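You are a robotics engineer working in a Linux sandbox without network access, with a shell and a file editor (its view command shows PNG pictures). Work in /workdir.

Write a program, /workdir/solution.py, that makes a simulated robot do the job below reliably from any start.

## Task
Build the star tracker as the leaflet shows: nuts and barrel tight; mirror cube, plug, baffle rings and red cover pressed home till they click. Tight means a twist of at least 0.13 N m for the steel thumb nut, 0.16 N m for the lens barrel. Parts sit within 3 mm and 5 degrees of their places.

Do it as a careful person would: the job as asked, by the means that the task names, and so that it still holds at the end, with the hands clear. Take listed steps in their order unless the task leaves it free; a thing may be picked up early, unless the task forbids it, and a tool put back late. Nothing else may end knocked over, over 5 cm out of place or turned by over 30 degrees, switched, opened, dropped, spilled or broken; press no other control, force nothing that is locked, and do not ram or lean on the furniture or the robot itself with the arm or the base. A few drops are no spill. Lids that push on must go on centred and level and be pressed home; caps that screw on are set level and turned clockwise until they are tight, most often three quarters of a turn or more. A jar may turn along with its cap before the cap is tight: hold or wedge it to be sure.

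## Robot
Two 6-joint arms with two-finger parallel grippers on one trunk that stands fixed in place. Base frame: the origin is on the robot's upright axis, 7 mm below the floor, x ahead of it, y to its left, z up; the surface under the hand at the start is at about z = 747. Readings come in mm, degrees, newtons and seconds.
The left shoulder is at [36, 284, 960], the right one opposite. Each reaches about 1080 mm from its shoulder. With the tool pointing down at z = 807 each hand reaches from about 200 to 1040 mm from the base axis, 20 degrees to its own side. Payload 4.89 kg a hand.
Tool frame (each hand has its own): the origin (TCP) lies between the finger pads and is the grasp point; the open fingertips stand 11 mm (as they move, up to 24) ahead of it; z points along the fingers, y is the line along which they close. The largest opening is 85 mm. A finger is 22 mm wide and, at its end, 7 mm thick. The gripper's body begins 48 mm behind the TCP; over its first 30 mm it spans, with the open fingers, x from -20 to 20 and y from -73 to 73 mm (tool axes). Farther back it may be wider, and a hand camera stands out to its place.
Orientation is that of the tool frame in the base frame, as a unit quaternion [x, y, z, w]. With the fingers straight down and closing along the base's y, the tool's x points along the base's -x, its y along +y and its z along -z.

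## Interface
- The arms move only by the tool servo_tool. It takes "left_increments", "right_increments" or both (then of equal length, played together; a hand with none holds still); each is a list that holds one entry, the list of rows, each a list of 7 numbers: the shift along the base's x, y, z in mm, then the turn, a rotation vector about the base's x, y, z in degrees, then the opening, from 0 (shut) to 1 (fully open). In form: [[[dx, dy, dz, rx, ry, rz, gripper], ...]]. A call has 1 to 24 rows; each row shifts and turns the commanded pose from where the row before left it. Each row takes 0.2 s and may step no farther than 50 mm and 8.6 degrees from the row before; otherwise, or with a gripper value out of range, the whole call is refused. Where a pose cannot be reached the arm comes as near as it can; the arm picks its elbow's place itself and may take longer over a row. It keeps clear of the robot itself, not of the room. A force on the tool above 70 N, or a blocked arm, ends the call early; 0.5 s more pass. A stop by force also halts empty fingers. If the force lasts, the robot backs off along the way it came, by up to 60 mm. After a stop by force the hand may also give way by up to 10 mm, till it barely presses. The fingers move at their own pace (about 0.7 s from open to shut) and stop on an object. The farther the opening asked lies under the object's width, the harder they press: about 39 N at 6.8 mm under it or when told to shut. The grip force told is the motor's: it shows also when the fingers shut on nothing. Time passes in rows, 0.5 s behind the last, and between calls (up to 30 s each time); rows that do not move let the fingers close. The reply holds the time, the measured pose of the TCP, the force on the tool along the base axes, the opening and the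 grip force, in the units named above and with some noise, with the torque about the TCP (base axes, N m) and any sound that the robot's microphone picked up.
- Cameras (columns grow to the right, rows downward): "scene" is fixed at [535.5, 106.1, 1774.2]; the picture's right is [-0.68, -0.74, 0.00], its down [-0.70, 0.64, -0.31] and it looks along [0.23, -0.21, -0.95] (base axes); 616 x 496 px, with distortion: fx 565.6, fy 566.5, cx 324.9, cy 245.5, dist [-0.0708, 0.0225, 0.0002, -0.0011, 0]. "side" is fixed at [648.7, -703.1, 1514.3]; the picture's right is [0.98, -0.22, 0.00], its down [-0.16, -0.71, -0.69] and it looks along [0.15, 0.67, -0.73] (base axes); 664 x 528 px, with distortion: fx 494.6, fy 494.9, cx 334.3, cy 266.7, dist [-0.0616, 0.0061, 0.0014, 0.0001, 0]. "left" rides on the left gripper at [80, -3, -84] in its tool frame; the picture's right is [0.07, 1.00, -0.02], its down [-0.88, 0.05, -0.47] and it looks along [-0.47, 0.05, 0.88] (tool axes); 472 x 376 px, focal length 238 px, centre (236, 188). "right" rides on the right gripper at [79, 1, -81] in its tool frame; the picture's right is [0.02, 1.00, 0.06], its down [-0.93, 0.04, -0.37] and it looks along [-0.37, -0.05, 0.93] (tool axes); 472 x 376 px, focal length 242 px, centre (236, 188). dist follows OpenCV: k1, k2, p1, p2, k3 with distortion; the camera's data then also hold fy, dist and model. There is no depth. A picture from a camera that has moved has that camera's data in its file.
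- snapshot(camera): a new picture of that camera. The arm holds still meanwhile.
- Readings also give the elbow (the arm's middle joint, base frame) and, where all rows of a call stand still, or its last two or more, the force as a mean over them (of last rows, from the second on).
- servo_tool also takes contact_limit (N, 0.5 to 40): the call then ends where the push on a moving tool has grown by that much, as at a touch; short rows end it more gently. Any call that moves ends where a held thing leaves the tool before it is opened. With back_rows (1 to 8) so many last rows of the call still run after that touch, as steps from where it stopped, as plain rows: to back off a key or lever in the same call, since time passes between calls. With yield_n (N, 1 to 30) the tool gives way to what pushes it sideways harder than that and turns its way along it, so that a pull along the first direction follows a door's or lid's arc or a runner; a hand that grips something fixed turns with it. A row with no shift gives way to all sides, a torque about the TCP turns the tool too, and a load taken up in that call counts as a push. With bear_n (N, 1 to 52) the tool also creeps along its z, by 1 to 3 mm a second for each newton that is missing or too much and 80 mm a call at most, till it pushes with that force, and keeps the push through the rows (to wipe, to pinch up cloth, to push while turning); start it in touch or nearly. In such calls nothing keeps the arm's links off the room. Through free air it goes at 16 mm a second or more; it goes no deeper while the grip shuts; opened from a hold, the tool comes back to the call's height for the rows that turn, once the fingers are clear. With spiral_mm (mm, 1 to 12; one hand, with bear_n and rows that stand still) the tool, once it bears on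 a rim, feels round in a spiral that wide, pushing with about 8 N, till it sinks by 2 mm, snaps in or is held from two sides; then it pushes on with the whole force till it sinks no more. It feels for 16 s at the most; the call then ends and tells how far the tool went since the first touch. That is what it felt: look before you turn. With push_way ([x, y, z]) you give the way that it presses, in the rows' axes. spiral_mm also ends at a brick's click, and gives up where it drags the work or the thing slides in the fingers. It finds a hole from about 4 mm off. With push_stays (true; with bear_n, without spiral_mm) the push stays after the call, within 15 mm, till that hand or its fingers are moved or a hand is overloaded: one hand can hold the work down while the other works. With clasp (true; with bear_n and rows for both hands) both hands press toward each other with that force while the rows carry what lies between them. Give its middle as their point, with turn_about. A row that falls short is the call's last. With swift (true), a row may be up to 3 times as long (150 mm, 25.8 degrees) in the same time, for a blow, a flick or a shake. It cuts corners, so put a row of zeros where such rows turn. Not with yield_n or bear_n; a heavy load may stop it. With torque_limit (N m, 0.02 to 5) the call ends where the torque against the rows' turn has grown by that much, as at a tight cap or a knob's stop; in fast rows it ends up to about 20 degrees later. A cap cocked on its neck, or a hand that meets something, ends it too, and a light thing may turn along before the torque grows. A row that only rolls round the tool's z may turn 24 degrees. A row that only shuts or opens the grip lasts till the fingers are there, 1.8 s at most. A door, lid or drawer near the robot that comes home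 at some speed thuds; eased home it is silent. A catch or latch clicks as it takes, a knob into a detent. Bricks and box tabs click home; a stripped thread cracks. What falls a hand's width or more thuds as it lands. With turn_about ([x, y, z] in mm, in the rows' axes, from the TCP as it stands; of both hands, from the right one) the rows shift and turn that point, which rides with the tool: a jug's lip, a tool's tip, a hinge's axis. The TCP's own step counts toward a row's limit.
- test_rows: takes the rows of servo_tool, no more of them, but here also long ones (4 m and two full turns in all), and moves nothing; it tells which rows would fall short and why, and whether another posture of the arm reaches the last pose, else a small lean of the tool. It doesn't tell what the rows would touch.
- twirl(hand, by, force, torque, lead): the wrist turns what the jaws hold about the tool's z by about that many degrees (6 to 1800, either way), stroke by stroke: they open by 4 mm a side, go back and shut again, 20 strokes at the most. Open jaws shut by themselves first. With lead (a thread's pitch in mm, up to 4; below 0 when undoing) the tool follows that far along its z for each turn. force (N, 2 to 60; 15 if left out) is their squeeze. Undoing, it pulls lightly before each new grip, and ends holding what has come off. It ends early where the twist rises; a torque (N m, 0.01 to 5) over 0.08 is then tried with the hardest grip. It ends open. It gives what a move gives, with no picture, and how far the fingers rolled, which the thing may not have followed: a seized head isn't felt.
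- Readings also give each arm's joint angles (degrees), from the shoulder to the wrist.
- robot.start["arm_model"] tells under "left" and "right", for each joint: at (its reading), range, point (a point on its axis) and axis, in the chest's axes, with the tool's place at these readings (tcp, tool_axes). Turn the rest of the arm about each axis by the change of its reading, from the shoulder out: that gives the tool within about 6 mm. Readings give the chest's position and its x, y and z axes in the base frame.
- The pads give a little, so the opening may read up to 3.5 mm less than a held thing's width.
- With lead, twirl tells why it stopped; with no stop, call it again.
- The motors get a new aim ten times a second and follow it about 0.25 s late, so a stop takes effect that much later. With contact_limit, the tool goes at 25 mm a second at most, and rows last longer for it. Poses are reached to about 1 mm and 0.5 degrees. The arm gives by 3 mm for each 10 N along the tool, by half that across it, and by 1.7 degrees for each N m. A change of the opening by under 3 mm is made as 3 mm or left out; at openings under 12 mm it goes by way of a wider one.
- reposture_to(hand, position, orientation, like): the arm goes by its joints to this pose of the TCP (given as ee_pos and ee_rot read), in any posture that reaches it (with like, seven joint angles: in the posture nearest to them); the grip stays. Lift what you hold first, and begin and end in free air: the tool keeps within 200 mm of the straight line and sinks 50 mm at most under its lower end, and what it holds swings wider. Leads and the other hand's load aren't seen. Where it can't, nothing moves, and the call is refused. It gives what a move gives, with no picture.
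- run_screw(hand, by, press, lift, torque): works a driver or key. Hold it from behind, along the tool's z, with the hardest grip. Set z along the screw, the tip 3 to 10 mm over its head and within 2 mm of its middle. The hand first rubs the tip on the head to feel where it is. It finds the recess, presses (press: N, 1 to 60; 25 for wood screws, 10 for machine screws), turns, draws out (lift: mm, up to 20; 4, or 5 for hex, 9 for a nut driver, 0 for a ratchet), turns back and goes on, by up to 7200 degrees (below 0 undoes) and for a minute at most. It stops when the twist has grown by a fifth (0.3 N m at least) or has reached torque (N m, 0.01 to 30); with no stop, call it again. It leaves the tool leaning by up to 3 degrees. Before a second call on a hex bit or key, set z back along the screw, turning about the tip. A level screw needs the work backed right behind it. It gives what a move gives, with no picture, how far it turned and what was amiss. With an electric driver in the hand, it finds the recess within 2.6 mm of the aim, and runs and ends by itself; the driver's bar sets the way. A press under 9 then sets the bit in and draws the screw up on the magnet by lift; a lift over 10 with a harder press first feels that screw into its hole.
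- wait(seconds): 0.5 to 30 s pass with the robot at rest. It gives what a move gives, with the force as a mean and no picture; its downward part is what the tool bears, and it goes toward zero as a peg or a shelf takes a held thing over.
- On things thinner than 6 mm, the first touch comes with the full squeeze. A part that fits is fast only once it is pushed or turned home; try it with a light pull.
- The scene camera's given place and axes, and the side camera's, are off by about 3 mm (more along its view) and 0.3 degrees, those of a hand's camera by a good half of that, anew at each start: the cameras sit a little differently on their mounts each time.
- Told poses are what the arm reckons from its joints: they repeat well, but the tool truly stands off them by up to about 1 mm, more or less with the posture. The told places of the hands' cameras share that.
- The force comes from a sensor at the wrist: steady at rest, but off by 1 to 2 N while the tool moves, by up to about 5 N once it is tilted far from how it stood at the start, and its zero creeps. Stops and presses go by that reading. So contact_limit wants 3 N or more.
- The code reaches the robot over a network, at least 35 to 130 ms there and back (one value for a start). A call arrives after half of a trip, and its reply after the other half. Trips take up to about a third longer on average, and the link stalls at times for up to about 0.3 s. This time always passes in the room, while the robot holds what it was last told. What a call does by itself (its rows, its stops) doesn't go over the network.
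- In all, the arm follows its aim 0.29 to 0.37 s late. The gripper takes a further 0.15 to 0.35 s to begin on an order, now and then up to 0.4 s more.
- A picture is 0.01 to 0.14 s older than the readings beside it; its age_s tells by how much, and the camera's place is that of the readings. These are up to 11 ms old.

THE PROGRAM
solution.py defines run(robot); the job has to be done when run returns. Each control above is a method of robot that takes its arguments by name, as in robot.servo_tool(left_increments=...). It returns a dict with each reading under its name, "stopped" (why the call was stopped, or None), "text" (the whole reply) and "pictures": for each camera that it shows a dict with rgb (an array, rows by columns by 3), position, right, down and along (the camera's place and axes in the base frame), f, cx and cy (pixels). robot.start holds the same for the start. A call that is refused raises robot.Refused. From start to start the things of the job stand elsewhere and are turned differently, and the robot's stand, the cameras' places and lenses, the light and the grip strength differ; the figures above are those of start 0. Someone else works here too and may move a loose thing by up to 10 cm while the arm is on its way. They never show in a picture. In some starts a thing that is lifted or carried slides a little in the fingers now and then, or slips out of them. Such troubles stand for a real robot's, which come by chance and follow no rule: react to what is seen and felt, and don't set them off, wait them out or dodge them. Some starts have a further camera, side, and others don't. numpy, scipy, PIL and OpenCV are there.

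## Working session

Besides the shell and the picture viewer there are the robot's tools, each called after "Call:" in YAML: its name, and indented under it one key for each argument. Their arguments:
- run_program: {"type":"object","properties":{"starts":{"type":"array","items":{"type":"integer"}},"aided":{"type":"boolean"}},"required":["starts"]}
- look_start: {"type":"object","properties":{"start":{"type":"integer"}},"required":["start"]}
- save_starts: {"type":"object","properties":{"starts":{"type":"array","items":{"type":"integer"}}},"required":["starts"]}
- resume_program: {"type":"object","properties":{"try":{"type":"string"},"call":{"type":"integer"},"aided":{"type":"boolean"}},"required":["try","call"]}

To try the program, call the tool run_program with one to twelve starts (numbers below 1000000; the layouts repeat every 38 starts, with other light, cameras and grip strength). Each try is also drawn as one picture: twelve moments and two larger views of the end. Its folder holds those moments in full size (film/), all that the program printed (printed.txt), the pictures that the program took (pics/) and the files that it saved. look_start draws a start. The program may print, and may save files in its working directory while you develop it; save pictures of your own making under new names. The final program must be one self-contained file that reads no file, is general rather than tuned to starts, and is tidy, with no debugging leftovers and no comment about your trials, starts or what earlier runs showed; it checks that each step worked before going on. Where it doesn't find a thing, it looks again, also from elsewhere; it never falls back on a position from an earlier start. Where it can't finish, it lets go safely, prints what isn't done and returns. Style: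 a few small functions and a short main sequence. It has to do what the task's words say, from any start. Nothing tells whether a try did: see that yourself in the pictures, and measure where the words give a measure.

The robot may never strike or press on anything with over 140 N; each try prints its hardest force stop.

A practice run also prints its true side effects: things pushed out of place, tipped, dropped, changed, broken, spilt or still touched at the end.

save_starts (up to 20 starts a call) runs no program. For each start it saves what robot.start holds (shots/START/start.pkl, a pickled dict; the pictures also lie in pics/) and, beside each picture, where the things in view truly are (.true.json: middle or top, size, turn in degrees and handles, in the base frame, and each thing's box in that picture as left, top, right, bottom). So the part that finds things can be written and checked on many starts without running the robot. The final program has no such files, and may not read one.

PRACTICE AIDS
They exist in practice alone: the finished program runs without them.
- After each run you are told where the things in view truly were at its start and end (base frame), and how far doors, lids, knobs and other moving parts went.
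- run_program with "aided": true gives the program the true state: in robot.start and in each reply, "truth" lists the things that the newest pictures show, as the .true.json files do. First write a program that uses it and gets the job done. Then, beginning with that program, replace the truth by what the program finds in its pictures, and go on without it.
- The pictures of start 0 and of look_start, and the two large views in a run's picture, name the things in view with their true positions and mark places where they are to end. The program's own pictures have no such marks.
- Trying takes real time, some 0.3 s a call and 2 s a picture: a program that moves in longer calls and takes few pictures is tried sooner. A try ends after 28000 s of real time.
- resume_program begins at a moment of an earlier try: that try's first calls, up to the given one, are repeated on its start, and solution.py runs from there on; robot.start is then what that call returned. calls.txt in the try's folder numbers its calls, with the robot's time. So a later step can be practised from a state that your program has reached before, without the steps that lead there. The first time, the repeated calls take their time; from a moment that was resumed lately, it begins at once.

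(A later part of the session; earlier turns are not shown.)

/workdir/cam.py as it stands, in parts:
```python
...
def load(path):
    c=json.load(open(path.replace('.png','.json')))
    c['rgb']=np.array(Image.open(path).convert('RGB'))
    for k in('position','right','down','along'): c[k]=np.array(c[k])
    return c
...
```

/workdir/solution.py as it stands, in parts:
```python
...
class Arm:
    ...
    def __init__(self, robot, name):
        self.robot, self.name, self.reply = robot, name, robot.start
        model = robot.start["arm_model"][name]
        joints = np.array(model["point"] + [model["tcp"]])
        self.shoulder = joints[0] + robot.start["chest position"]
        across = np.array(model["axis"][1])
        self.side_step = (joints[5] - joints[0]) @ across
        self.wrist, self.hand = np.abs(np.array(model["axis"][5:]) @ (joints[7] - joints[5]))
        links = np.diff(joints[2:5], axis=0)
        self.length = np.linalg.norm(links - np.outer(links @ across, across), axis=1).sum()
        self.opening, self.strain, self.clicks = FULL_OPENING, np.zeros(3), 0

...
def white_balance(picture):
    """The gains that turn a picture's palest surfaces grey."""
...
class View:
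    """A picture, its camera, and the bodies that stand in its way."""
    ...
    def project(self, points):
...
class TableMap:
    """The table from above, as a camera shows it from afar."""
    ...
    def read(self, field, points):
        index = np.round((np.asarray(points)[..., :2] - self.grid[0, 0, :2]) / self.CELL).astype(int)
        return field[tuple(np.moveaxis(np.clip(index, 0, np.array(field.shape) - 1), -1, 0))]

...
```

Call:
run_program:
  starts: [199,200,201,202,203,204,205,206,207,208,209,210]

```text
start 199: the program ran to its end; ended at 1152 s after 569 calls; force stops 0; side effects: none; picture: runs/036_start199/film.png
truly, at the start (base frame, mm): tracker housing middle [717.0, 23.0, 781.0], turned -114.0 degrees; detector board middle [874.0, 206.0, 760.0], turned 48.0 degrees; lens mount middle [846.0, 373.0, 763.0], turned -92.0 degrees; purple lens cell middle [805.0, 193.0, 761.0], turned 31.0 degrees; green lens cell middle [738.0, 402.0, 761.0], turned 135.0 degrees; blue lens cell middle [761.0, 301.0, 761.0], turned 100.0 degrees; red lens cell middle [781.0, 241.0, 761.0], turned -122.0 degrees; steel thumb nut middle [695.0, 194.0, 762.0], turned 173.0 degrees; steel thumb nut middle [686.0, 226.0, 762.0], turned 164.0 degrees; lens barrel middle [717.0, -202.0, 783.0], turned 84.0 degrees; smallest baffle ring middle [780.0, -273.0, 764.0], turned 27.0 degrees; small baffle ring middle [904.0, -300.0, 764.0], turned -61.0 degrees; large baffle ring middle [825.0, -162.0, 764.0], turned 87.0 degrees; largest baffle ring middle [790.0, -352.0, 764.0], turned -45.0 degrees; baffle cover middle [869.0, -245.0, 761.0], turned -121.0 degrees; mirror cube middle [688.0, 325.0, 762.0], turned 119.0 degrees
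truly, at the end (base frame, mm): tracker housing middle [760.0, -27.0, 781.0], turned -167.0 degrees; detector board middle [760.0, -28.0, 790.0], turned 13.0 degrees; lens mount middle [759.0, -28.0, 798.0], turned -167.0 degrees; purple lens cell middle [760.0, -27.0, 810.0], turned 105.0 degrees; green lens cell middle [760.0, -27.0, 821.0], turned -136.0 degrees; blue lens cell middle [760.0, -27.0, 832.0], turned 112.0 degrees; red lens cell middle [759.0, -28.0, 842.0], turned -110.0 degrees; steel thumb nut middle [724.0, -36.0, 809.0], turned 55.0 degrees; steel thumb nut middle [796.0, -19.0, 809.0], turned 93.0 degrees; lens barrel middle [759.0, -28.0, 830.0], turned 157.0 degrees; smallest baffle ring middle [759.0, -28.0, 865.0], turned 41.0 degrees; small baffle ring middle [759.0, -28.0, 881.0], turned -33.0 degrees; large baffle ring middle [759.0, -28.0, 897.0], turned 130.0 degrees; largest baffle ring middle [759.0, -28.0, 912.0], turned -34.0 degrees; baffle cover middle [759.0, -28.0, 925.0], turned -108.0 degrees; mirror cube middle [824.0, -13.0, 787.0], turned -167.0 degrees
Trying again: the fingers missed the near thumb nut
The star tracker is built.

start 200: the program ran to its end; ended at 1035 s after 510 calls; force stops 0; side effects: none; picture: runs/036_start200/film.png
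truly, at the start (base frame, mm): tracker housing middle [868.0, -265.0, 782.0], turned -157.0 degrees; detector board middle [849.0, -73.0, 760.0], turned -109.0 degrees; lens mount middle [906.0, 79.0, 763.0], turned -104.0 degrees; purple lens cell middle [819.0, 63.0, 761.0], turned -31.0 degrees; green lens cell middle [792.0, -58.0, 761.0], turned 152.0 degrees; blue lens cell middle [813.0, 5.0, 761.0], turned 84.0 degrees; red lens cell middle [835.0, 144.0, 761.0], turned 172.0 degrees; steel thumb nut middle [699.0, -12.0, 763.0], turned 32.0 degrees; steel thumb nut middle [739.0, 116.0, 763.0], turned -147.0 degrees; lens barrel middle [713.0, -430.0, 784.0], turned -75.0 degrees; smallest baffle ring middle [828.0, -625.0, 764.0], turned -37.0 degrees; small baffle ring middle [833.0, -488.0, 764.0], turned -100.0 degrees; large baffle ring middle [703.0, -527.0, 764.0], turned 51.0 degrees; largest baffle ring middle [694.0, -606.0, 764.0], turned -117.0 degrees; baffle cover middle [821.0, -552.0, 761.0], turned 151.0 degrees; mirror cube middle [728.0, 58.0, 762.0], turned -92.0 degrees
truly, at the end (base frame, mm): tracker housing middle [704.0, -142.0, 782.0], turned 160.0 degrees; detector board middle [704.0, -142.0, 791.0], turned 160.0 degrees; lens mount middle [705.0, -142.0, 798.0], turned 160.0 degrees; purple lens cell middle [705.0, -142.0, 811.0], turned -67.0 degrees; green lens cell middle [705.0, -142.0, 822.0], turned 74.0 degrees; blue lens cell middle [705.0, -142.0, 832.0], turned 48.0 degrees; red lens cell middle [705.0, -142.0, 843.0], turned 152.0 degrees; steel thumb nut middle [670.0, -130.0, 810.0], turned 97.0 degrees; steel thumb nut middle [739.0, -155.0, 810.0], turned -88.0 degrees; lens barrel middle [705.0, -142.0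, 831.0], turned 42.0 degrees; smallest baffle ring middle [705.0, -142.0, 866.0], turned -42.0 degrees; small baffle ring middle [705.0, -142.0, 881.0], turned -60.0 degrees; large baffle ring middle [705.0, -142.0, 897.0], turned 45.0 degrees; largest baffle ring middle [705.0, -142.0, 912.0], turned -107.0 degrees; baffle cover middle [705.0, -142.0, 925.0], turned 146.0 degrees; mirror cube middle [766.0, -165.0, 788.0], turned -110.0 degrees
The star tracker is built.

start 201: the program ran to its end; ended at 1028 s after 529 calls; force stops 0; side effects: none; picture: runs/036_start201/film.png
truly, at the start (base frame, mm): tracker housing middle [895.0, 44.0, 767.0], turned 102.0 degrees; detector board middle [937.0, 245.0, 747.0], turned 35.0 degrees; lens mount middle [834.0, 362.0, 750.0], turned -54.0 degrees; purple lens cell middle [833.0, 252.0, 748.0], turned 120.0 degrees; green lens cell middle [776.0, 349.0, 748.0], turned 75.0 degrees; blue lens cell middle [872.0, 227.0, 748.0], turned 12.0 degrees; red lens cell middle [791.0, 296.0, 748.0], turned -156.0 degrees; steel thumb nut middle [790.0, 169.0, 750.0], turned -5.0 degrees; steel thumb nut middle [789.0, 200.0, 750.0], turned -7.0 degrees; lens barrel middle [791.0, -211.0, 770.0], turned -10.0 degrees; smallest baffle ring middle [794.0, -283.0, 751.0], turned 17.0 degrees; small baffle ring middle [896.0, -363.0, 751.0], turned 126.0 degrees; large baffle ring middle [903.0, -293.0, 751.0], turned 36.0 degrees; largest baffle ring middle [894.0, -195.0, 751.0], turned 103.0 degrees; baffle cover middle [770.0, -359.0, 748.0], turned 48.0 degrees; mirror cube middle [706.0, 261.0, 749.0], turned -25.0 degrees
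truly, at the end (base frame, mm): tracker housing middle [758.0, -16.0, 767.0], turned 179.0 degrees; detector board middle [759.0, -16.0, 776.0], turned 0.0 degrees; lens mount middle [758.0, -16.0, 783.0], turned -1.0 degrees; purple lens cell middle [758.0, -16.0, 795.0], turned 120.0 degrees; green lens cell middle [758.0, -16.0, 806.0], turned 62.0 degrees; blue lens cell middle [759.0, -16.0, 816.0], turned 11.0 degrees; red lens cell middle [759.0, -16.0, 826.0], turned -156.0 degrees; steel thumb nut middle [723.0, -15.0, 794.0], turned 37.0 degrees; steel thumb nut middle [794.0, -16.0, 794.0], turned 84.0 degrees; lens barrel middle [758.0, -16.0, 814.0], turned 93.0 degrees; smallest baffle ring middle [758.0, -16.0, 848.0], turned 17.0 degrees; small baffle ring middle [758.0, -16.0, 863.0], turned 83.0 degrees; large baffle ring middle [758.0, -16.0, 878.0], turned 37.0 degrees; largest baffle ring middle [758.0, -16.0, 893.0], turned 104.0 degrees; baffle cover middle [758.0, -16.0, 905.0], turned 122.0 degrees; mirror cube middle [821.0, -16.0, 773.0], turned 0.0 degrees
The star tracker is built.

start 202: the program ran to its end; ended at 1050 s after 537 calls; force stops 0; side effects: none; picture: runs/036_start202/film.png
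truly, at the start (base frame, mm): tracker housing middle [730.0, 106.0, 771.0], turned -153.0 degrees; detector board middle [907.0, 252.0, 750.0], turned 147.0 degrees; lens mount middle [877.0, 412.0, 753.0], turned 82.0 degrees; purple lens cell middle [815.0, 261.0, 751.0], turned 106.0 degrees; green lens cell middle [811.0, 472.0, 751.0], turned -35.0 degrees; blue lens cell middle [792.0, 375.0, 751.0], turned 129.0 degrees; red lens cell middle [790.0, 307.0, 751.0], turned 125.0 degrees; steel thumb nut middle [737.0, 273.0, 752.0], turned 148.0 degrees; steel thumb nut middle [710.0, 294.0, 752.0], turned -175.0 degrees; lens barrel middle [812.0, -73.0, 773.0], turned 36.0 degrees; smallest baffle ring middle [817.0, -150.0, 754.0], turned 33.0 degrees; small baffle ring middle [924.0, -176.0, 754.0], turned -101.0 degrees; large baffle ring middle [838.0, -262.0, 754.0], turned 124.0 degrees; largest baffle ring middle [943.0, -265.0, 754.0], turned 11.0 degrees; baffle cover middle [950.0, -65.0, 751.0], turned -26.0 degrees; mirror cube middle [736.0, 400.0, 752.0], turned -80.0 degrees
truly, at the end (base frame, mm): tracker housing middle [730.0, 35.0, 771.0], turned -180.0 degrees; detector board middle [731.0, 35.0, 780.0], turned -180.0 degrees; lens mount middle [731.0, 35.0, 788.0], turned 0.0 degrees; purple lens cell middle [731.0, 35.0, 800.0], turned 121.0 degrees; green lens cell middle [731.0, 35.0, 811.0], turned -125.0 degrees; blue lens cell middle [731.0, 35.0, 821.0], turned 129.0 degrees; red lens cell middle [731.0, 35.0, 832.0], turned 124.0 degrees; steel thumb nut middle [767.0, 36.0, 799.0], turned 164.0 degrees; steel thumb nut middle [694.0, 35.0, 799.0], turned -159.0 degrees; lens barrel middle [731.0, 35.0, 820.0], turned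 -111.0 degrees; smallest baffle ring middle [731.0, 35.0, 855.0], turned 32.0 degrees; small baffle ring middle [731.0, 35.0, 871.0], turned -101.0 degrees; large baffle ring middle [731.0, 35.0, 886.0], turned 124.0 degrees; largest baffle ring middle [731.0, 35.0, 902.0], turned 74.0 degrees; baffle cover middle [731.0, 35.0, 914.0], turned -42.0 degrees; mirror cube middle [796.0, 36.0, 777.0], turned -90.0 degrees
The star tracker is built.

start 203: the program ran to its end; ended at 1059 s after 532 calls; force stops 0; side effects: none; picture: runs/036_start203/film.png
truly, at the start (base frame, mm): tracker housing middle [770.0, -59.0, 770.0], turned -33.0 degrees; detector board middle [939.0, 103.0, 748.0], turned -95.0 degrees; lens mount middle [986.0, 203.0, 751.0], turned 79.0 degrees; purple lens cell middle [934.0, 297.0, 749.0], turned 117.0 degrees; green lens cell middle [934.0, 237.0, 749.0], turned 106.0 degrees; blue lens cell middle [900.0, 177.0, 749.0], turned 63.0 degrees; red lens cell middle [869.0, 114.0, 749.0], turned -23.0 degrees; steel thumb nut middle [816.0, 104.0, 750.0], turned 112.0 degrees; steel thumb nut middle [802.0, 173.0, 750.0], turned 134.0 degrees; lens barrel middle [704.0, -265.0, 772.0], turned -94.0 degrees; smallest baffle ring middle [866.0, -403.0, 752.0], turned -139.0 degrees; small baffle ring middle [735.0, -339.0, 752.0], turned -109.0 degrees; large baffle ring middle [769.0, -426.0, 752.0], turned -179.0 degrees; largest baffle ring middle [878.0, -322.0, 752.0], turned -82.0 degrees; baffle cover middle [829.0, -271.0, 749.0], turned 12.0 degrees; mirror cube middle [856.0, 238.0, 750.0], turned 45.0 degrees
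truly, at the end (base frame, mm): tracker housing middle [762.0, -30.0, 770.0], turned -179.0 degrees; detector board middle [762.0, -29.0, 779.0], turned -179.0 degrees; lens mount middle [762.0, -30.0, 787.0], turned 1.0 degrees; purple lens cell middle [762.0, -30.0, 800.0], turned 42.0 degrees; green lens cell middle [762.0, -30.0, 811.0], turned 106.0 degrees; blue lens cell middle [763.0, -30.0, 822.0], turned 64.0 degrees; red lens cell middle [763.0, -30.0, 833.0], turned -22.0 degrees; steel thumb nut middle [724.0, -30.0, 798.0], turned -126.0 degrees; steel thumb nut middle [800.0, -29.0, 798.0], turned -104.0 degrees; lens barrel middle [762.0, -30.0, 820.0], turned 89.0 degrees; smallest baffle ring middle [762.0, -30.0, 856.0], turned -140.0 degrees; small baffle ring middle [762.0, -30.0, 872.0], turned -108.0 degrees; large baffle ring middle [762.0, -30.0, 888.0], turned -178.0 degrees; largest baffle ring middle [762.0, -30.0, 904.0], turned -83.0 degrees; baffle cover middle [762.0, -30.0, 917.0], turned 12.0 degrees; mirror cube middle [830.0, -29.0, 776.0], turned 91.0 degrees
The star tracker is built.

start 204: the program ran to its end; ended at 1087 s after 541 calls; force stops 0; side effects: none; picture: runs/036_start204/film.png
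truly, at the start (base frame, mm): tracker housing middle [729.0, -84.0, 766.0], turned -13.0 degrees; detector board middle [862.0, -5.0, 745.0], turned 178.0 degrees; lens mount middle [890.0, 159.0, 748.0], turned 170.0 degrees; purple lens cell middle [782.0, 11.0, 746.0], turned -70.0 degrees; green lens cell middle [788.0, 151.0, 746.0], turned 119.0 degrees; blue lens cell middle [790.0, 79.0, 746.0], turned 104.0 degrees; red lens cell middle [817.0, 230.0, 746.0], turned -30.0 degrees; steel thumb nut middle [684.0, 28.0, 747.0], turned -161.0 degrees; steel thumb nut middle [718.0, 112.0, 747.0], turned 72.0 degrees; lens barrel middle [754.0, -272.0, 768.0], turned 156.0 degrees; smallest baffle ring middle [738.0, -358.0, 749.0], turned -81.0 degrees; small baffle ring middle [896.0, -440.0, 749.0], turned 127.0 degrees; large baffle ring middle [882.0, -328.0, 749.0], turned 17.0 degrees; largest baffle ring middle [751.0, -436.0, 749.0], turned -125.0 degrees; baffle cover middle [881.0, -239.0, 746.0], turned -69.0 degrees; mirror cube middle [705.0, 163.0, 747.0], turned -58.0 degrees
truly, at the end (base frame, mm): tracker housing middle [721.0, -91.0, 766.0], turned 178.0 degrees; detector board middle [721.0, -90.0, 774.0], turned -2.0 degrees; lens mount middle [721.0, -91.0, 782.0], turned 177.0 degrees; purple lens cell middle [721.0, -91.0, 794.0], turned 17.0 degrees; green lens cell middle [721.0, -91.0, 804.0], turned 115.0 degrees; blue lens cell middle [721.0, -91.0, 815.0], turned 117.0 degrees; red lens cell middle [720.0, -91.0, 825.0], turned -92.0 degrees; steel thumb nut middle [685.0, -89.0, 792.0], turned -102.0 degrees; steel thumb nut middle [756.0, -92.0, 792.0], turned 135.0 degrees; lens barrel middle [721.0, -91.0, 813.0],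 turned -30.0 degrees; smallest baffle ring middle [721.0, -91.0, 847.0], turned -84.0 degrees; small baffle ring middle [721.0, -91.0, 862.0], turned 124.0 degrees; large baffle ring middle [721.0, -91.0, 877.0], turned 13.0 degrees; largest baffle ring middle [721.0, -91.0, 892.0], turned -112.0 degrees; baffle cover middle [721.0, -91.0, 905.0], turned -163.0 degrees; mirror cube middle [784.0, -93.0, 771.0], turned -2.0 degrees
Trying again: the fingers missed the green lens cell
The star tracker is built.

start 205: the program ran to its end; ended at 1053 s after 524 calls; force stops 0; side effects: none; picture: runs/036_start205/film.png
truly, at the start (base frame, mm): tracker housing middle [724.0, -29.0, 771.0], turned 156.0 degrees; detector board middle [987.0, 189.0, 749.0], turned 144.0 degrees; lens mount middle [1007.0, 293.0, 752.0], turned -122.0 degrees; purple lens cell middle [899.0, 153.0, 750.0], turned 12.0 degrees; green lens cell middle [937.0, 349.0, 750.0], turned 125.0 degrees; blue lens cell middle [915.0, 221.0, 750.0], turned -69.0 degrees; red lens cell middle [929.0, 282.0, 750.0], turned 163.0 degrees; steel thumb nut middle [814.0, 157.0, 752.0], turned -178.0 degrees; steel thumb nut middle [836.0, 217.0, 752.0], turned -14.0 degrees; lens barrel middle [757.0, -214.0, 773.0], turned 116.0 degrees; smallest baffle ring middle [826.0, -374.0, 753.0], turned 104.0 degrees; small baffle ring middle [867.0, -245.0, 753.0], turned -36.0 degrees; large baffle ring middle [709.0, -355.0, 753.0], turned -40.0 degrees; largest baffle ring middle [828.0, -308.0, 753.0], turned -151.0 degrees; baffle cover middle [745.0, -278.0, 750.0], turned -175.0 degrees; mirror cube middle [861.0, 289.0, 751.0], turned 152.0 degrees
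truly, at the end (base frame, mm): tracker housing middle [757.0, -22.0, 771.0], turned 164.0 degrees; detector board middle [757.0, -22.0, 780.0], turned 164.0 degrees; lens mount middle [757.0, -22.0, 788.0], turned 164.0 degrees; purple lens cell middle [757.0, -22.0, 801.0], turned 85.0 degrees; green lens cell middle [757.0, -23.0, 812.0], turned 34.0 degrees; blue lens cell middle [757.0, -23.0, 823.0], turned -70.0 degrees; red lens cell middle [758.0, -23.0, 834.0], turned 147.0 degrees; steel thumb nut middle [794.0, -32.0, 800.0], turned -125.0 degrees; steel thumb nut middle [721.0, -11.0, 800.0], turned 21.0 degrees; lens barrel middle [757.0, -22.0, 822.0], turned -148.0 degrees; smallest baffle ring middle [757.0, -22.0, 857.0], turned 43.0 degrees; small baffle ring middle [757.0, -22.0, 874.0], turned -53.0 degrees; large baffle ring middle [757.0, -22.0, 890.0], turned -42.0 degrees; largest baffle ring middle [757.0, -22.0, 906.0], turned -152.0 degrees; baffle cover middle [757.0, -22.0, 919.0], turned 169.0 degrees; mirror cube middle [823.0, -40.0, 777.0], turned 164.0 degrees
The star tracker is built.

start 206: the program ran to its end; ended at 1168 s after 565 calls; force stops 0; side effects: none; picture: runs/036_start206/film.png
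truly, at the start (base frame, mm): tracker housing middle [698.0, 22.0, 766.0], turned 27.0 degrees; detector board middle [802.0, 156.0, 746.0], turned 25.0 degrees; lens mount middle [897.0, 241.0, 749.0], turned -115.0 degrees; purple lens cell middle [811.0, 295.0, 747.0], turned 25.0 degrees; green lens cell middle [737.0, 192.0, 747.0], turned -71.0 degrees; blue lens cell middle [856.0, 332.0, 747.0], turned -33.0 degrees; red lens cell middle [768.0, 244.0, 747.0], turned 130.0 degrees; steel thumb nut middle [674.0, 249.0, 748.0], turned -19.0 degrees; steel thumb nut middle [732.0, 259.0, 748.0], turned -57.0 degrees; lens barrel middle [784.0, -218.0, 768.0], turned -113.0 degrees; smallest baffle ring middle [868.0, -396.0, 749.0], turned -51.0 degrees; small baffle ring middle [789.0, -373.0, 749.0], turned -56.0 degrees; large baffle ring middle [791.0, -277.0, 749.0], turned -147.0 degrees; largest baffle ring middle [906.0, -284.0, 749.0], turned 105.0 degrees; baffle cover middle [905.0, -210.0, 747.0], turned -108.0 degrees; mirror cube middle [772.0, 302.0, 748.0], turned -115.0 degrees
truly, at the end (base frame, mm): tracker housing middle [744.0, -24.0, 766.0], turned 176.0 degrees; detector board middle [744.0, -24.0, 775.0], turned -4.0 degrees; lens mount middle [744.0, -25.0, 782.0], turned 176.0 degrees; purple lens cell middle [745.0, -24.0, 795.0], turned 20.0 degrees; green lens cell middle [745.0, -25.0, 805.0], turned -76.0 degrees; blue lens cell middle [745.0, -25.0, 815.0], turned -38.0 degrees; red lens cell middle [745.0, -24.0, 826.0], turned 126.0 degrees; steel thumb nut middle [780.0, -27.0, 793.0], turned 98.0 degrees; steel thumb nut middle [709.0, -21.0, 793.0], turned 54.0 degrees; lens barrel middle [744.0, -25.0, 814.0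], turned -92.0 degrees; smallest baffle ring middle [744.0, -25.0, 848.0], turned -102.0 degrees; small baffle ring middle [744.0, -25.0, 863.0], turned -60.0 degrees; large baffle ring middle [744.0, -25.0, 878.0], turned -153.0 degrees; largest baffle ring middle [744.0, -25.0, 893.0], turned 100.0 degrees; baffle cover middle [744.0, -25.0, 906.0], turned -113.0 degrees; mirror cube middle [808.0, -29.0, 772.0], turned -94.0 degrees
Trying again: the right arm was stopped in row 12 (right hand): the held thing left the tool; the commanded pose is now the measured one
Trying again: the smallest baffle ring is not where it seemed to be
The star tracker is built.

start 207: the program ran to its end; ended at 1004 s after 496 calls; force stops 0; side effects: none; picture: runs/036_start207/film.png
truly, at the start (base frame, mm): tracker housing middle [710.0, 90.0, 773.0], turned 95.0 degrees; detector board middle [893.0, 254.0, 751.0], turned -77.0 degrees; lens mount middle [915.0, 415.0, 754.0], turned -88.0 degrees; purple lens cell middle [813.0, 326.0, 752.0], turned -165.0 degrees; green lens cell middle [830.0, 398.0, 752.0], turned -134.0 degrees; blue lens cell middle [802.0, 258.0, 752.0], turned -116.0 degrees; red lens cell middle [857.0, 443.0, 752.0], turned -73.0 degrees; steel thumb nut middle [711.0, 275.0, 754.0], turned -138.0 degrees; steel thumb nut middle [720.0, 328.0, 754.0], turned -129.0 degrees; lens barrel middle [758.0, -77.0, 775.0], turned 24.0 degrees; smallest baffle ring middle [868.0, -245.0, 755.0], turned 120.0 degrees; small baffle ring middle [900.0, -194.0, 755.0], turned -49.0 degrees; large baffle ring middle [757.0, -183.0, 755.0], turned -55.0 degrees; largest baffle ring middle [785.0, -243.0, 755.0], turned 100.0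 degrees; baffle cover middle [891.0, -102.0, 752.0], turned 13.0 degrees; mirror cube middle [772.0, 382.0, 753.0], turned -71.0 degrees
truly, at the end (base frame, mm): tracker housing middle [725.0, 49.0, 773.0], turned 173.0 degrees; detector board middle [725.0, 49.0, 782.0], turned 173.0 degrees; lens mount middle [724.0, 49.0, 789.0], turned 173.0 degrees; purple lens cell middle [725.0, 49.0, 802.0], turned -173.0 degrees; green lens cell middle [725.0, 49.0, 813.0], turned -156.0 degrees; blue lens cell middle [725.0, 48.0, 824.0], turned 178.0 degrees; red lens cell middle [724.0, 48.0, 834.0], turned -80.0 degrees; steel thumb nut middle [688.0, 54.0, 801.0], turned 109.0 degrees; steel thumb nut middle [762.0, 45.0, 801.0], turned 108.0 degrees; lens barrel middle [724.0, 49.0, 822.0], turned -143.0 degrees; smallest baffle ring middle [724.0, 49.0, 857.0], turned 97.0 degrees; small baffle ring middle [724.0, 49.0, 873.0], turned -57.0 degrees; large baffle ring middle [724.0, 49.0, 889.0], turned -33.0 degrees; largest baffle ring middle [724.0, 49.0, 905.0], turned 93.0 degrees; baffle cover middle [724.0, 49.0, 917.0], turned 5.0 degrees; mirror cube middle [791.0, 42.0, 779.0], turned -7.0 degrees
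The star tracker is built.

start 208: the program ran to its end; ended at 1354 s after 629 calls; force stops 0; side effects: none; picture: runs/036_start208/film.png
truly, at the start (base frame, mm): tracker housing middle [935.0, -280.0, 764.0], turned 47.0 degrees; detector board middle [1023.0, -4.0, 743.0], turned -50.0 degrees; lens mount middle [976.0, 118.0, 746.0], turned -77.0 degrees; purple lens cell middle [908.0, 169.0, 744.0], turned -96.0 degrees; green lens cell middle [892.0, 91.0, 744.0], turned 128.0 degrees; blue lens cell middle [937.0, -25.0, 744.0], turned 160.0 degrees; red lens cell middle [927.0, 38.0, 744.0], turned 44.0 degrees; steel thumb nut middle [849.0, -67.0, 745.0], turned 174.0 degrees; steel thumb nut middle [864.0, 18.0, 745.0], turned 51.0 degrees; lens barrel middle [751.0, -468.0, 765.0], turned -27.0 degrees; smallest baffle ring middle [884.0, -650.0, 746.0], turned -60.0 degrees; small baffle ring middle [779.0, -543.0, 746.0], turned 0.0 degrees; large baffle ring middle [773.0, -619.0, 746.0], turned 33.0 degrees; largest baffle ring middle [858.0, -454.0, 746.0], turned -64.0 degrees; baffle cover middle [871.0, -529.0, 744.0], turned -170.0 degrees; mirror cube middle [813.0, 73.0, 745.0], turned 108.0 degrees
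truly, at the end (base frame, mm): tracker housing middle [763.0, -137.0, 764.0], turned 133.0 degrees; detector board middle [763.0, -137.0, 772.0], turned -47.0 degrees; lens mount middle [763.0, -137.0, 780.0], turned 133.0 degrees; purple lens cell middle [763.0, -137.0, 792.0], turned -68.0 degrees; green lens cell middle [763.0, -137.0, 802.0], turned 95.0 degrees; blue lens cell middle [763.0, -137.0, 813.0], turned 98.0 degrees; red lens cell middle [763.0, -137.0, 823.0], turned 13.0 degrees; steel thumb nut middle [738.0, -111.0, 791.0], turned 177.0 degrees; steel thumb nut middle [788.0, -163.0, 791.0], turned 54.0 degrees; lens barrel middle [763.0, -137.0, 811.0], turned 20.0 degrees; smallest baffle ring middle [763.0, -136.0, 846.0], turned -47.0 degrees; small baffle ring middle [763.0, -136.0, 861.0], turned -17.0 degrees; large baffle ring middle [763.0, -136.0, 876.0], turned 15.0 degrees; largest baffle ring middle [763.0, -136.0, 891.0], turned -96.0 degrees; baffle cover middle [763.0, -136.0, 904.0], turned 167.0 degrees; mirror cube middle [807.0, -184.0, 769.0], turned 44.0 degrees
Trying again: the fingers missed the lens mount
Trying again: the left arm was stopped in row 3 (left hand): the held thing left the tool; the commanded pose is now the measured one
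The star tracker is built.

start 209: the program ran to its end; ended at 1120 s after 557 calls; force stops 0; side effects: none; picture: runs/036_start209/film.png
truly, at the start (base frame, mm): tracker housing middle [752.0, 38.0, 777.0], turned 147.0 degrees; detector board middle [941.0, 220.0, 757.0], turned 19.0 degrees; lens mount middle [922.0, 323.0, 759.0], turned -43.0 degrees; purple lens cell middle [841.0, 378.0, 758.0], turned -138.0 degrees; green lens cell middle [852.0, 221.0, 758.0], turned -90.0 degrees; blue lens cell middle [873.0, 169.0, 758.0], turned -98.0 degrees; red lens cell middle [838.0, 294.0, 758.0], turned 74.0 degrees; steel thumb nut middle [780.0, 148.0, 759.0], turned -109.0 degrees; steel thumb nut middle [784.0, 196.0, 759.0], turned 132.0 degrees; lens barrel middle [751.0, -173.0, 779.0], turned -89.0 degrees; smallest baffle ring middle [875.0, -379.0, 760.0], turned 26.0 degrees; small baffle ring middle [905.0, -213.0, 760.0], turned -141.0 degrees; large baffle ring middle [744.0, -258.0, 760.0], turned 19.0 degrees; largest baffle ring middle [737.0, -334.0, 760.0], turned -14.0 degrees; baffle cover middle [901.0, -282.0, 758.0], turned 138.0 degrees; mirror cube middle [758.0, 285.0, 759.0], turned -81.0 degrees
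truly, at the end (base frame, mm): tracker housing middle [751.0, -34.0, 777.0], turned 162.0 degrees; lens mount middle [751.0, -34.0, 793.0], turned -19.0 degrees; purple lens cell middle [751.0, -34.0, 805.0], turned -81.0 degrees; green lens cell middle [751.0, -34.0, 816.0], turned -93.0 degrees; blue lens cell middle [751.0, -34.0, 826.0], turned -57.0 degrees; red lens cell middle [751.0, -34.0, 836.0], turned 56.0 degrees; steel thumb nut middle [785.0, -45.0, 804.0], turned -143.0 degrees; steel thumb nut middle [717.0, -23.0, 804.0], turned 93.0 degrees; lens barrel middle [751.0, -34.0, 825.0], turned -161.0 degrees; smallest baffle ring middle [751.0, -34.0, 858.0], turned -52.0 degrees; small baffle ring middle [751.0, -34.0, 873.0], turned 171.0 degrees; large baffle ring middle [751.0, -34.0, 888.0], turned 0.0 degrees; largest baffle ring middle [751.0, -34.0, 903.0], turned -17.0 degrees; baffle cover middle [751.0, -34.0, 916.0], turned 119.0 degrees; mirror cube middle [811.0, -53.0, 783.0], turned -108.0 degrees; shorting plug middle [741.0, 7.0, 769.0], turned 162.0 degrees
Trying again: the fingers missed the mirror cube
The star tracker is built.

start 210: the program ran to its end; ended at 1051 s after 519 calls; force stops 0; side effects: none; picture: runs/036_start210/film.png
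truly, at the start (base frame, mm): tracker housing middle [872.0, 18.0, 777.0], turned -29.0 degrees; detector board middle [965.0, 229.0, 755.0], turned -112.0 degrees; lens mount middle [975.0, 341.0, 758.0], turned -111.0 degrees; purple lens cell middle [892.0, 209.0, 756.0], turned -47.0 degrees; green lens cell middle [881.0, 273.0, 756.0], turned -115.0 degrees; blue lens cell middle [885.0, 414.0, 756.0], turned -99.0 degrees; red lens cell middle [895.0, 328.0, 756.0], turned -1.0 degrees; steel thumb nut middle [797.0, 253.0, 758.0], turned -114.0 degrees; steel thumb nut middle [811.0, 297.0, 758.0], turned -67.0 degrees; lens barrel middle [763.0, -203.0, 779.0], turned 47.0 degrees; smallest baffle ring middle [751.0, -284.0, 759.0], turned -136.0 degrees; small baffle ring middle [899.0, -375.0, 759.0], turned -25.0 degrees; large baffle ring middle [765.0, -377.0, 759.0], turned -68.0 degrees; largest baffle ring middle [912.0, -220.0, 759.0], turned 98.0 degrees; baffle cover middle [892.0, -302.0, 756.0], turned 93.0 degrees; mirror cube middle [832.0, 335.0, 757.0], turned 96.0 degrees
truly, at the end (base frame, mm): tracker housing middle [770.0, 6.0, 777.0], turned 179.0 degrees; detector board middle [770.0, 6.0, 786.0], turned 179.0 degrees; lens mount middle [770.0, 5.0, 794.0], turned -1.0 degrees; purple lens cell middle [770.0, 5.0, 807.0], turned -123.0 degrees; green lens cell middle [770.0, 5.0, 817.0], turned -132.0 degrees; blue lens cell middle [770.0, 5.0, 828.0], turned -175.0 degrees; red lens cell middle [771.0, 5.0, 839.0], turned -4.0 degrees; steel thumb nut middle [733.0, 7.0, 805.0], turned -177.0 degrees; steel thumb nut middle [808.0, 5.0, 805.0], turned -141.0 degrees; lens barrel middle [770.0, 5.0, 827.0], turned -1.0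 degrees; smallest baffle ring middle [770.0, 5.0, 863.0], turned -138.0 degrees; small baffle ring middle [770.0, 5.0, 879.0], turned -27.0 degrees; large baffle ring middle [770.0, 5.0, 894.0], turned -129.0 degrees; largest baffle ring middle [770.0, 5.0, 910.0], turned 96.0 degrees; baffle cover middle [770.0, 5.0, 923.0], turned 91.0 degrees; mirror cube middle [838.0, 4.0, 783.0], turned 88.0 degrees
The star tracker is built.
```

```bash
cd /workdir && cp solution.py solution_036.py && cat > hcheck.py <<'E'
import numpy as np
nom=np.array([33,42,50.3,62.8,73.5,84.5,95.3,61.8,61.8,83.8,119.4,135,151.8,167.5,181,38.8])
def chk(name,z):
    z=np.array(z,float); ok=~np.isnan(z)
    A=np.c_[np.ones(len(nom)),nom]
    c=np.linalg.lstsq(A[ok],z[ok],rcond=None)[0]
    print(name,f'table {c[0]:.1f} s {c[1]:.3f} max dev {np.nanmax(abs(z-A@c)):.1f}',np.round(z-A@c,1))
E
python3 - <<'E'
from hcheck import *
np.set_printoptions(linewidth=200,suppress=True)
n=np.nan
for k,z in {199:[781,790,798,810,821,832,842,809,809,830,865,881,897,912,925,787],
200:[782,791,798,811,822,832,843,810,810,831,866,881,897,912,925,788],
201:[767,776,783,795,806,816,826,794,794,814,848,863,878,893,905,773],
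202:[771,780,788,800,811,821,832,799,799,820,855,871,886,902,914,777],
203:[770,779,787,800,811,822,833,798,798,820,856,872,888,904,917,776],
204:[766,774,782,794,804,815,825,792,792,813,847,862,877,892,905,771],
205:[771,780,788,801,812,823,834,800,800,822,857,874,890,906,919,777],
206:[766,775,782,795,805,815,826,793,793,814,848,863,878,893,906,772],
207:[773,782,789,802,813,824,834,801,801,822,857,873,889,905,917,779],
208:[764,772,780,792,802,813,823,791,791,811,846,861,876,891,904,769],
209:[777,n,793,805,816,826,836,804,804,825,858,873,888,903,916,783],
210:[777,786,794,807,817,828,839,805,805,827,863,879,894,910,923,783]}.items(): chk(k,z)
E
ls runs/036_start209; tail -5 runs/036_start209/calls.txt
```

```text
199 table 749.0 s 0.974 max dev 0.7 [-0.2  0.1 -0.  -0.2  0.4  0.7  0.2 -0.2 -0.2 -0.6 -0.3  0.5  0.2 -0.1 -0.3  0.2]
200 table 750.3 s 0.967 max dev 0.9 [-0.2  0.1 -0.9 -0.   0.7  0.   0.6 -0.  -0.  -0.3  0.3  0.2 -0.  -0.2 -0.3  0.2]
201 table 736.6 s 0.933 max dev 0.8 [-0.4  0.2 -0.5 -0.2  0.8  0.6  0.5 -0.2 -0.2 -0.8  0.   0.5 -0.2  0.1 -0.5  0.2]
202 table 739.3 s 0.969 max dev 0.9 [-0.2  0.  -0.  -0.1  0.5 -0.2  0.4 -0.2 -0.2 -0.5  0.   0.9 -0.4  0.4 -0.7  0.1]
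203 table 737.2 s 0.995 max dev 0.9 [-0.1 -0.  -0.3  0.3  0.6  0.7  0.9 -0.7 -0.7 -0.6 -0.1  0.4 -0.3  0.1 -0.4  0.2]
204 table 734.6 s 0.941 max dev 0.9 [ 0.3 -0.1  0.1  0.3  0.2  0.9  0.7 -0.8 -0.8 -0.5  0.   0.4 -0.5 -0.2  0.1 -0.1]
205 table 738.1 s 1.002 max dev 0.7 [-0.1 -0.1 -0.5  0.   0.3  0.3  0.5  0.   0.  -0.  -0.7  0.7 -0.1  0.1 -0.4  0.1]
206 table 735.1 s 0.944 max dev 0.9 [-0.3  0.2 -0.6  0.6  0.5  0.1  0.9 -0.5 -0.5 -0.3  0.1  0.4 -0.5 -0.3 -0.   0.2]
207 table 740.7 s 0.977 max dev 0.9 [ 0.   0.2 -0.9 -0.1  0.5  0.7  0.1 -0.1 -0.1 -0.6 -0.4  0.4 -0.1  0.6 -0.6  0.4]
208 table 732.4 s 0.948 max dev 0.9 [ 0.3 -0.2 -0.1  0.1 -0.1  0.5  0.2  0.   0.  -0.9  0.4  0.6 -0.4 -0.2 -0.  -0.2]
209 table 746.4 s 0.936 max dev 0.8 [-0.3  nan -0.5 -0.2  0.8  0.5  0.4 -0.3 -0.3  0.1 -0.2  0.2 -0.5 -0.2  0.2  0.3]
210 table 744.4 s 0.989 max dev 1.1 [-0.   0.1 -0.2  0.5 -0.1  0.   0.3 -0.5 -0.5 -0.3  0.5  1.1 -0.5 -0.1 -0.4  0.2]
calls.txt
film
film.png
pics
printed.txt
solution.py
553 1109.5 s servo_tool
554 1111.3 s servo_tool
555 1113.0 s servo_tool
556 1114.2 s servo_tool
557 1119.7 s servo_tool
```

View /workdir/runs/036_start209/film.png

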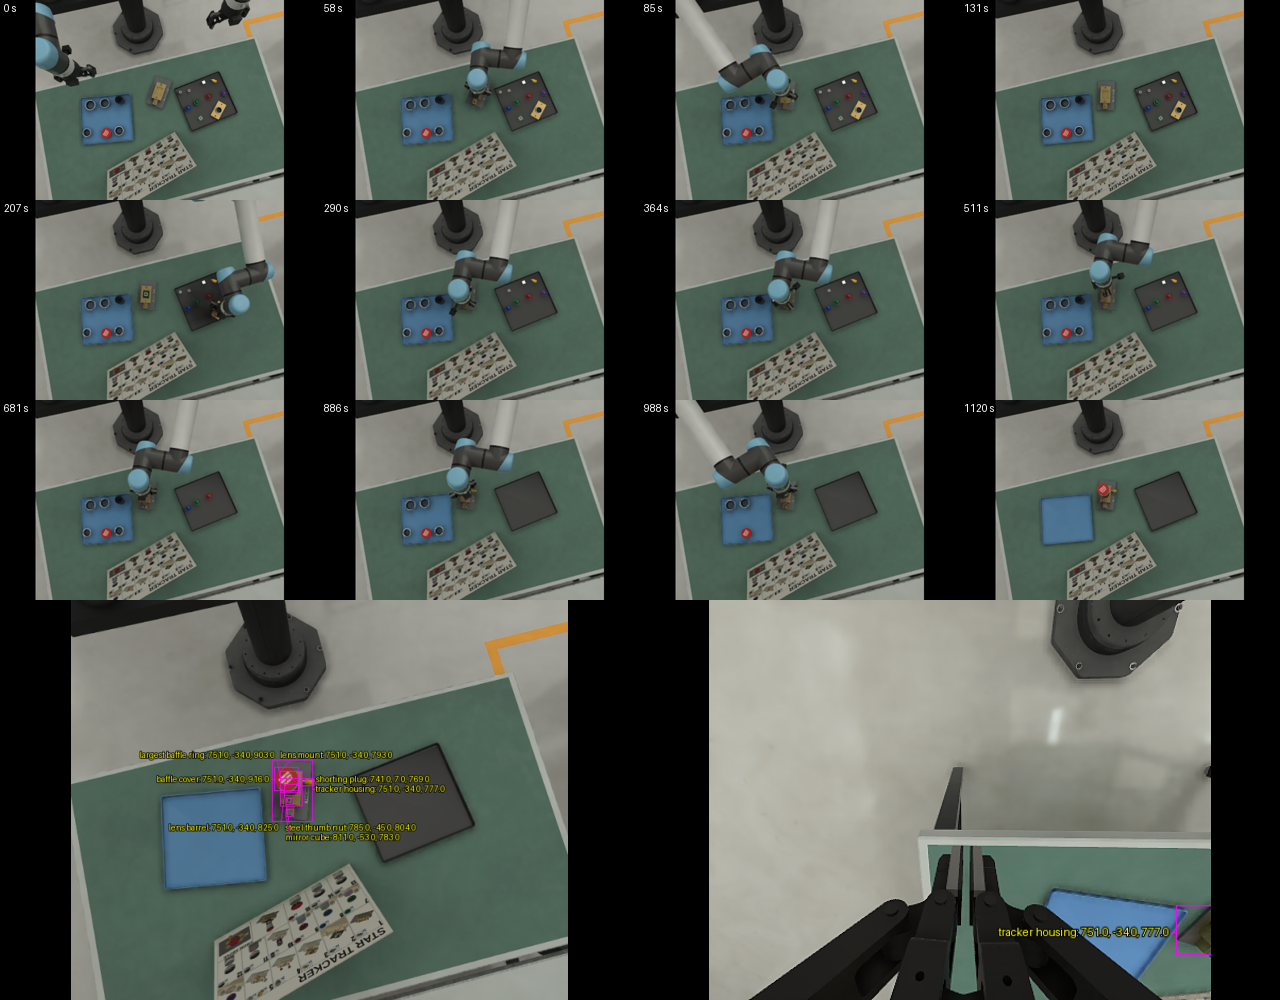

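```bash
cd /workdir && ls runs/036_start209/pics | grep png | tr '\n' ' '; echo; ls runs/036_start206/pics | grep png | tr '\n' ' '; echo; ls runs/036_start208/pics | grep png | tr '\n' ' '; ls runs/036_start208/film; ls v | grep -i leaf
```

```text
000_left.png 000_right.png 000_scene.png 000_side.png 004_scene.png 008_left.png 024_left.png 034_right.png 036_right.png 039_right.png 041_right.png 048_left.png 050_left.png 053_left.png 055_left.png 059_scene.png 063_left.png 071_left.png 089_left.png 097_left.png 112_left.png 119_left.png 186_left.png 194_left.png 262_left.png 270_left.png 289_left.png 298_left.png 300_left.png 302_left.png 305_left.png 307_scene.png 309_left.png 316_left.png 331_left.png 338_left.png 352_left.png 359_left.png 393_left.png 401_left.png 414_left.png 421_left.png 435_left.png 442_left.png 489_right.png 497_right.png 513_right.png 520_right.png 540_right.png 547_right.png 563_right.png 570_right.png 586_right.png 594_right.png 
000_left.png 000_right.png 000_scene.png 000_side.png 004_scene.png 008_right.png 025_right.png 032_right.png 034_right.png 037_right.png 039_right.png 046_left.png 048_left.png 051_left.png 053_left.png 057_scene.png 060_left.png 068_left.png 086_left.png 088_left.png 101_left.png 109_left.png 124_left.png 131_left.png 197_left.png 205_left.png 265_left.png 273_left.png 292_left.png 299_left.png 316_left.png 324_left.png 337_left.png 345_left.png 358_left.png 365_left.png 379_left.png 386_left.png 402_right.png 414_right.png 416_right.png 418_right.png 420_right.png 423_scene.png 435_right.png 443_right.png 483_right.png 488_right.png 491_right.png 493_right.png 495_right.png 497_scene.png 499_right.png 506_right.png 523_right.png 531_right.png 546_right.png 553_right.png 570_right.png 577_right.png 594_right.png 601_right.png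 
000_left.png 000_right.png 000_scene.png 000_side.png 004_scene.png 007_right.png 024_right.png 032_right.png 035_right.png 037_right.png 040_right.png 046_left.png 049_left.png 051_left.png 054_left.png 058_scene.png 062_right.png 076_right.png 084_right.png 103_left.png 113_left.png 116_left.png 118_left.png 120_left.png 124_scene.png 127_left.png 139_left.png 142_left.png 144_left.png 146_left.png 150_scene.png 153_left.png 165_left.png 173_left.png 190_right.png 198_right.png 257_right.png 264_right.png 324_left.png 332_left.png 352_right.png 360_right.png 380_left.png 387_left.png 400_left.png 407_left.png 422_left.png 437_right.png 444_right.png 459_left.png 471_left.png 478_left.png 494_right.png 501_right.png 541_right.png 549_right.png 565_right.png 572_right.png 589_right.png 596_right.png 611_right.png 619_right.png 634_right.png 641_right.png 00_0s.png
01_53s.png
02_97s.png
03_129s.png
04_208s.png
05_306s.png
06_472s.png
07_658s.png
08_860s.png
09_1006s.png
10_1176s.png
11_1354s.png
```

View /workdir/runs/036_start208/film.png

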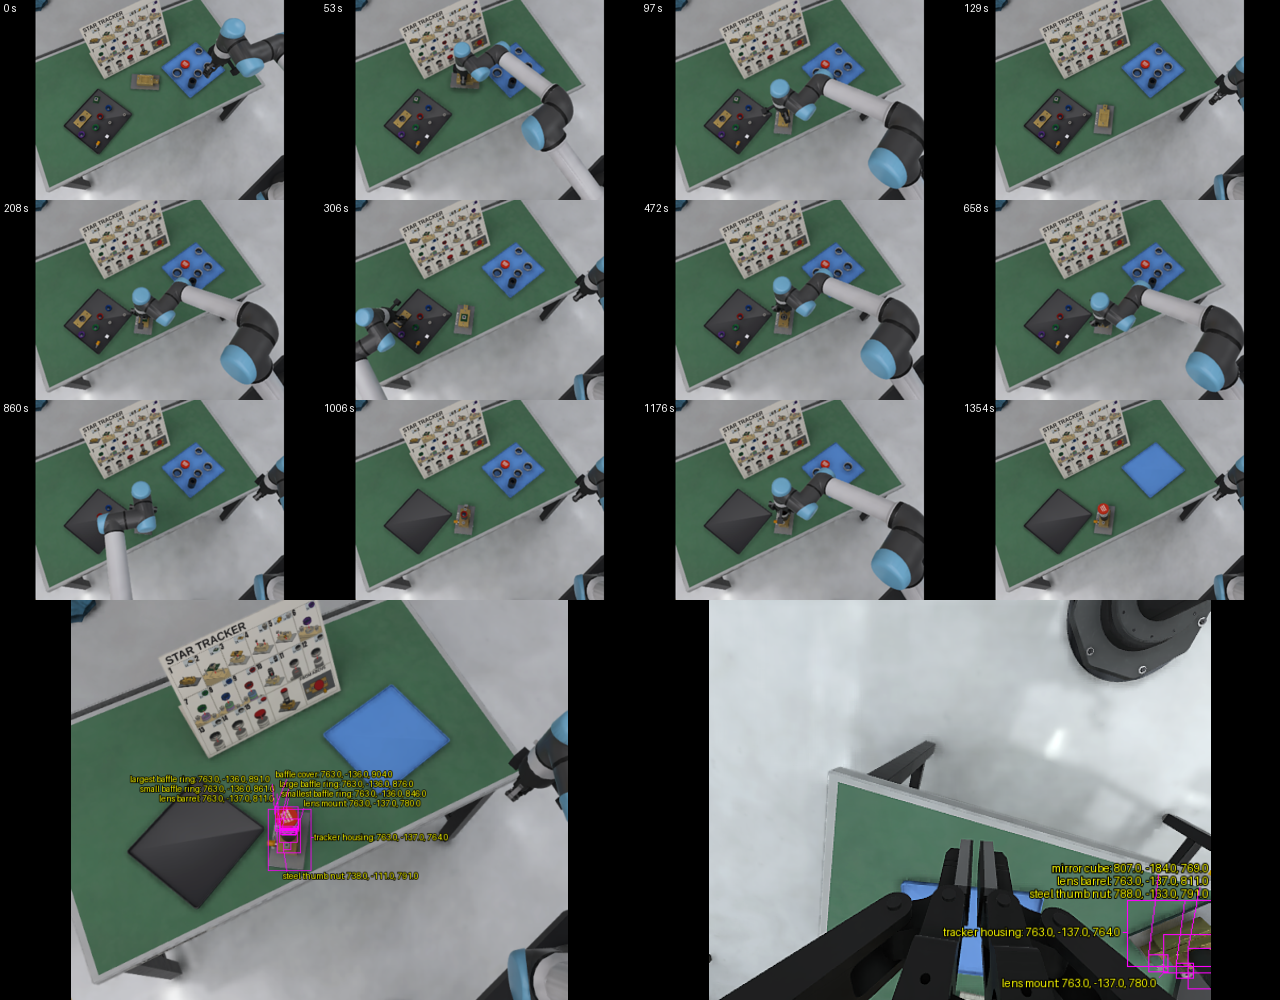

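```bash
cd /workdir && python3 - <<'E'
from PIL import Image
import json,numpy as np,cv2
ims=[Image.open(f'runs/036_start209/pics/{n}_left.png').convert('RGB') for n in ('097','119','338')]
W=Image.new('RGB',(472*3,376))
for i,m in enumerate(ims): W.paste(m,(472*i,0))
W.save('v/board209.png')
exec(open('solution.py').read())
tiles=[]
for s in range(199,211):
    best=None
    for cam in ('scene','side'):
        try: j=json.load(open(f'runs/036_start{s}/pics/000_{cam}.json'))
        except Exception: continue
        rgb=np.array(Image.open(f'runs/036_start{s}/pics/000_{cam}.png').convert('RGB'))
        if cam=='scene':
            import glob
            f=sorted(glob.glob(f'runs/036_start{s}/pics/*_scene.png'))[1]; rgb=np.array(Image.open(f).convert('RGB'))
        j={**j,'rgb':rgb}
        for k in ('position','right','down','along'): j[k]=np.array(j[k],float)
        j['rgb']=rgb*white_balance(j)
        v=View(j); m=TableMap(v,750)
        if not m.leaflet.any(): continue
        px=v.project(m.grid[m.leaflet]); r=cv2.minAreaRect(px.astype(np.float32)); a=r[1][0]*r[1][1]
        if best is None or a>best[0]: best=(a,r,rgb)
    _,r,rgb=best; (c,(w,h),ang)=r
    if w<h: w,h,ang=h,w,ang+90
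    M=cv2.getRotationMatrix2D(c,ang,500/(w*1.1)); M[:,2]+=np.array([250,150])-c
    t=cv2.warpAffine(rgb,M,(500,300),flags=cv2.INTER_CUBIC); cv2.putText(t,str(s),(5,20),0,0.7,(255,255,0),2); tiles.append(t)
Image.fromarray(np.vstack([np.hstack(tiles[i:i+3]) for i in range(0,12,3)])).save('v/leaflets036.png')
E
```

```text
(no output)
```

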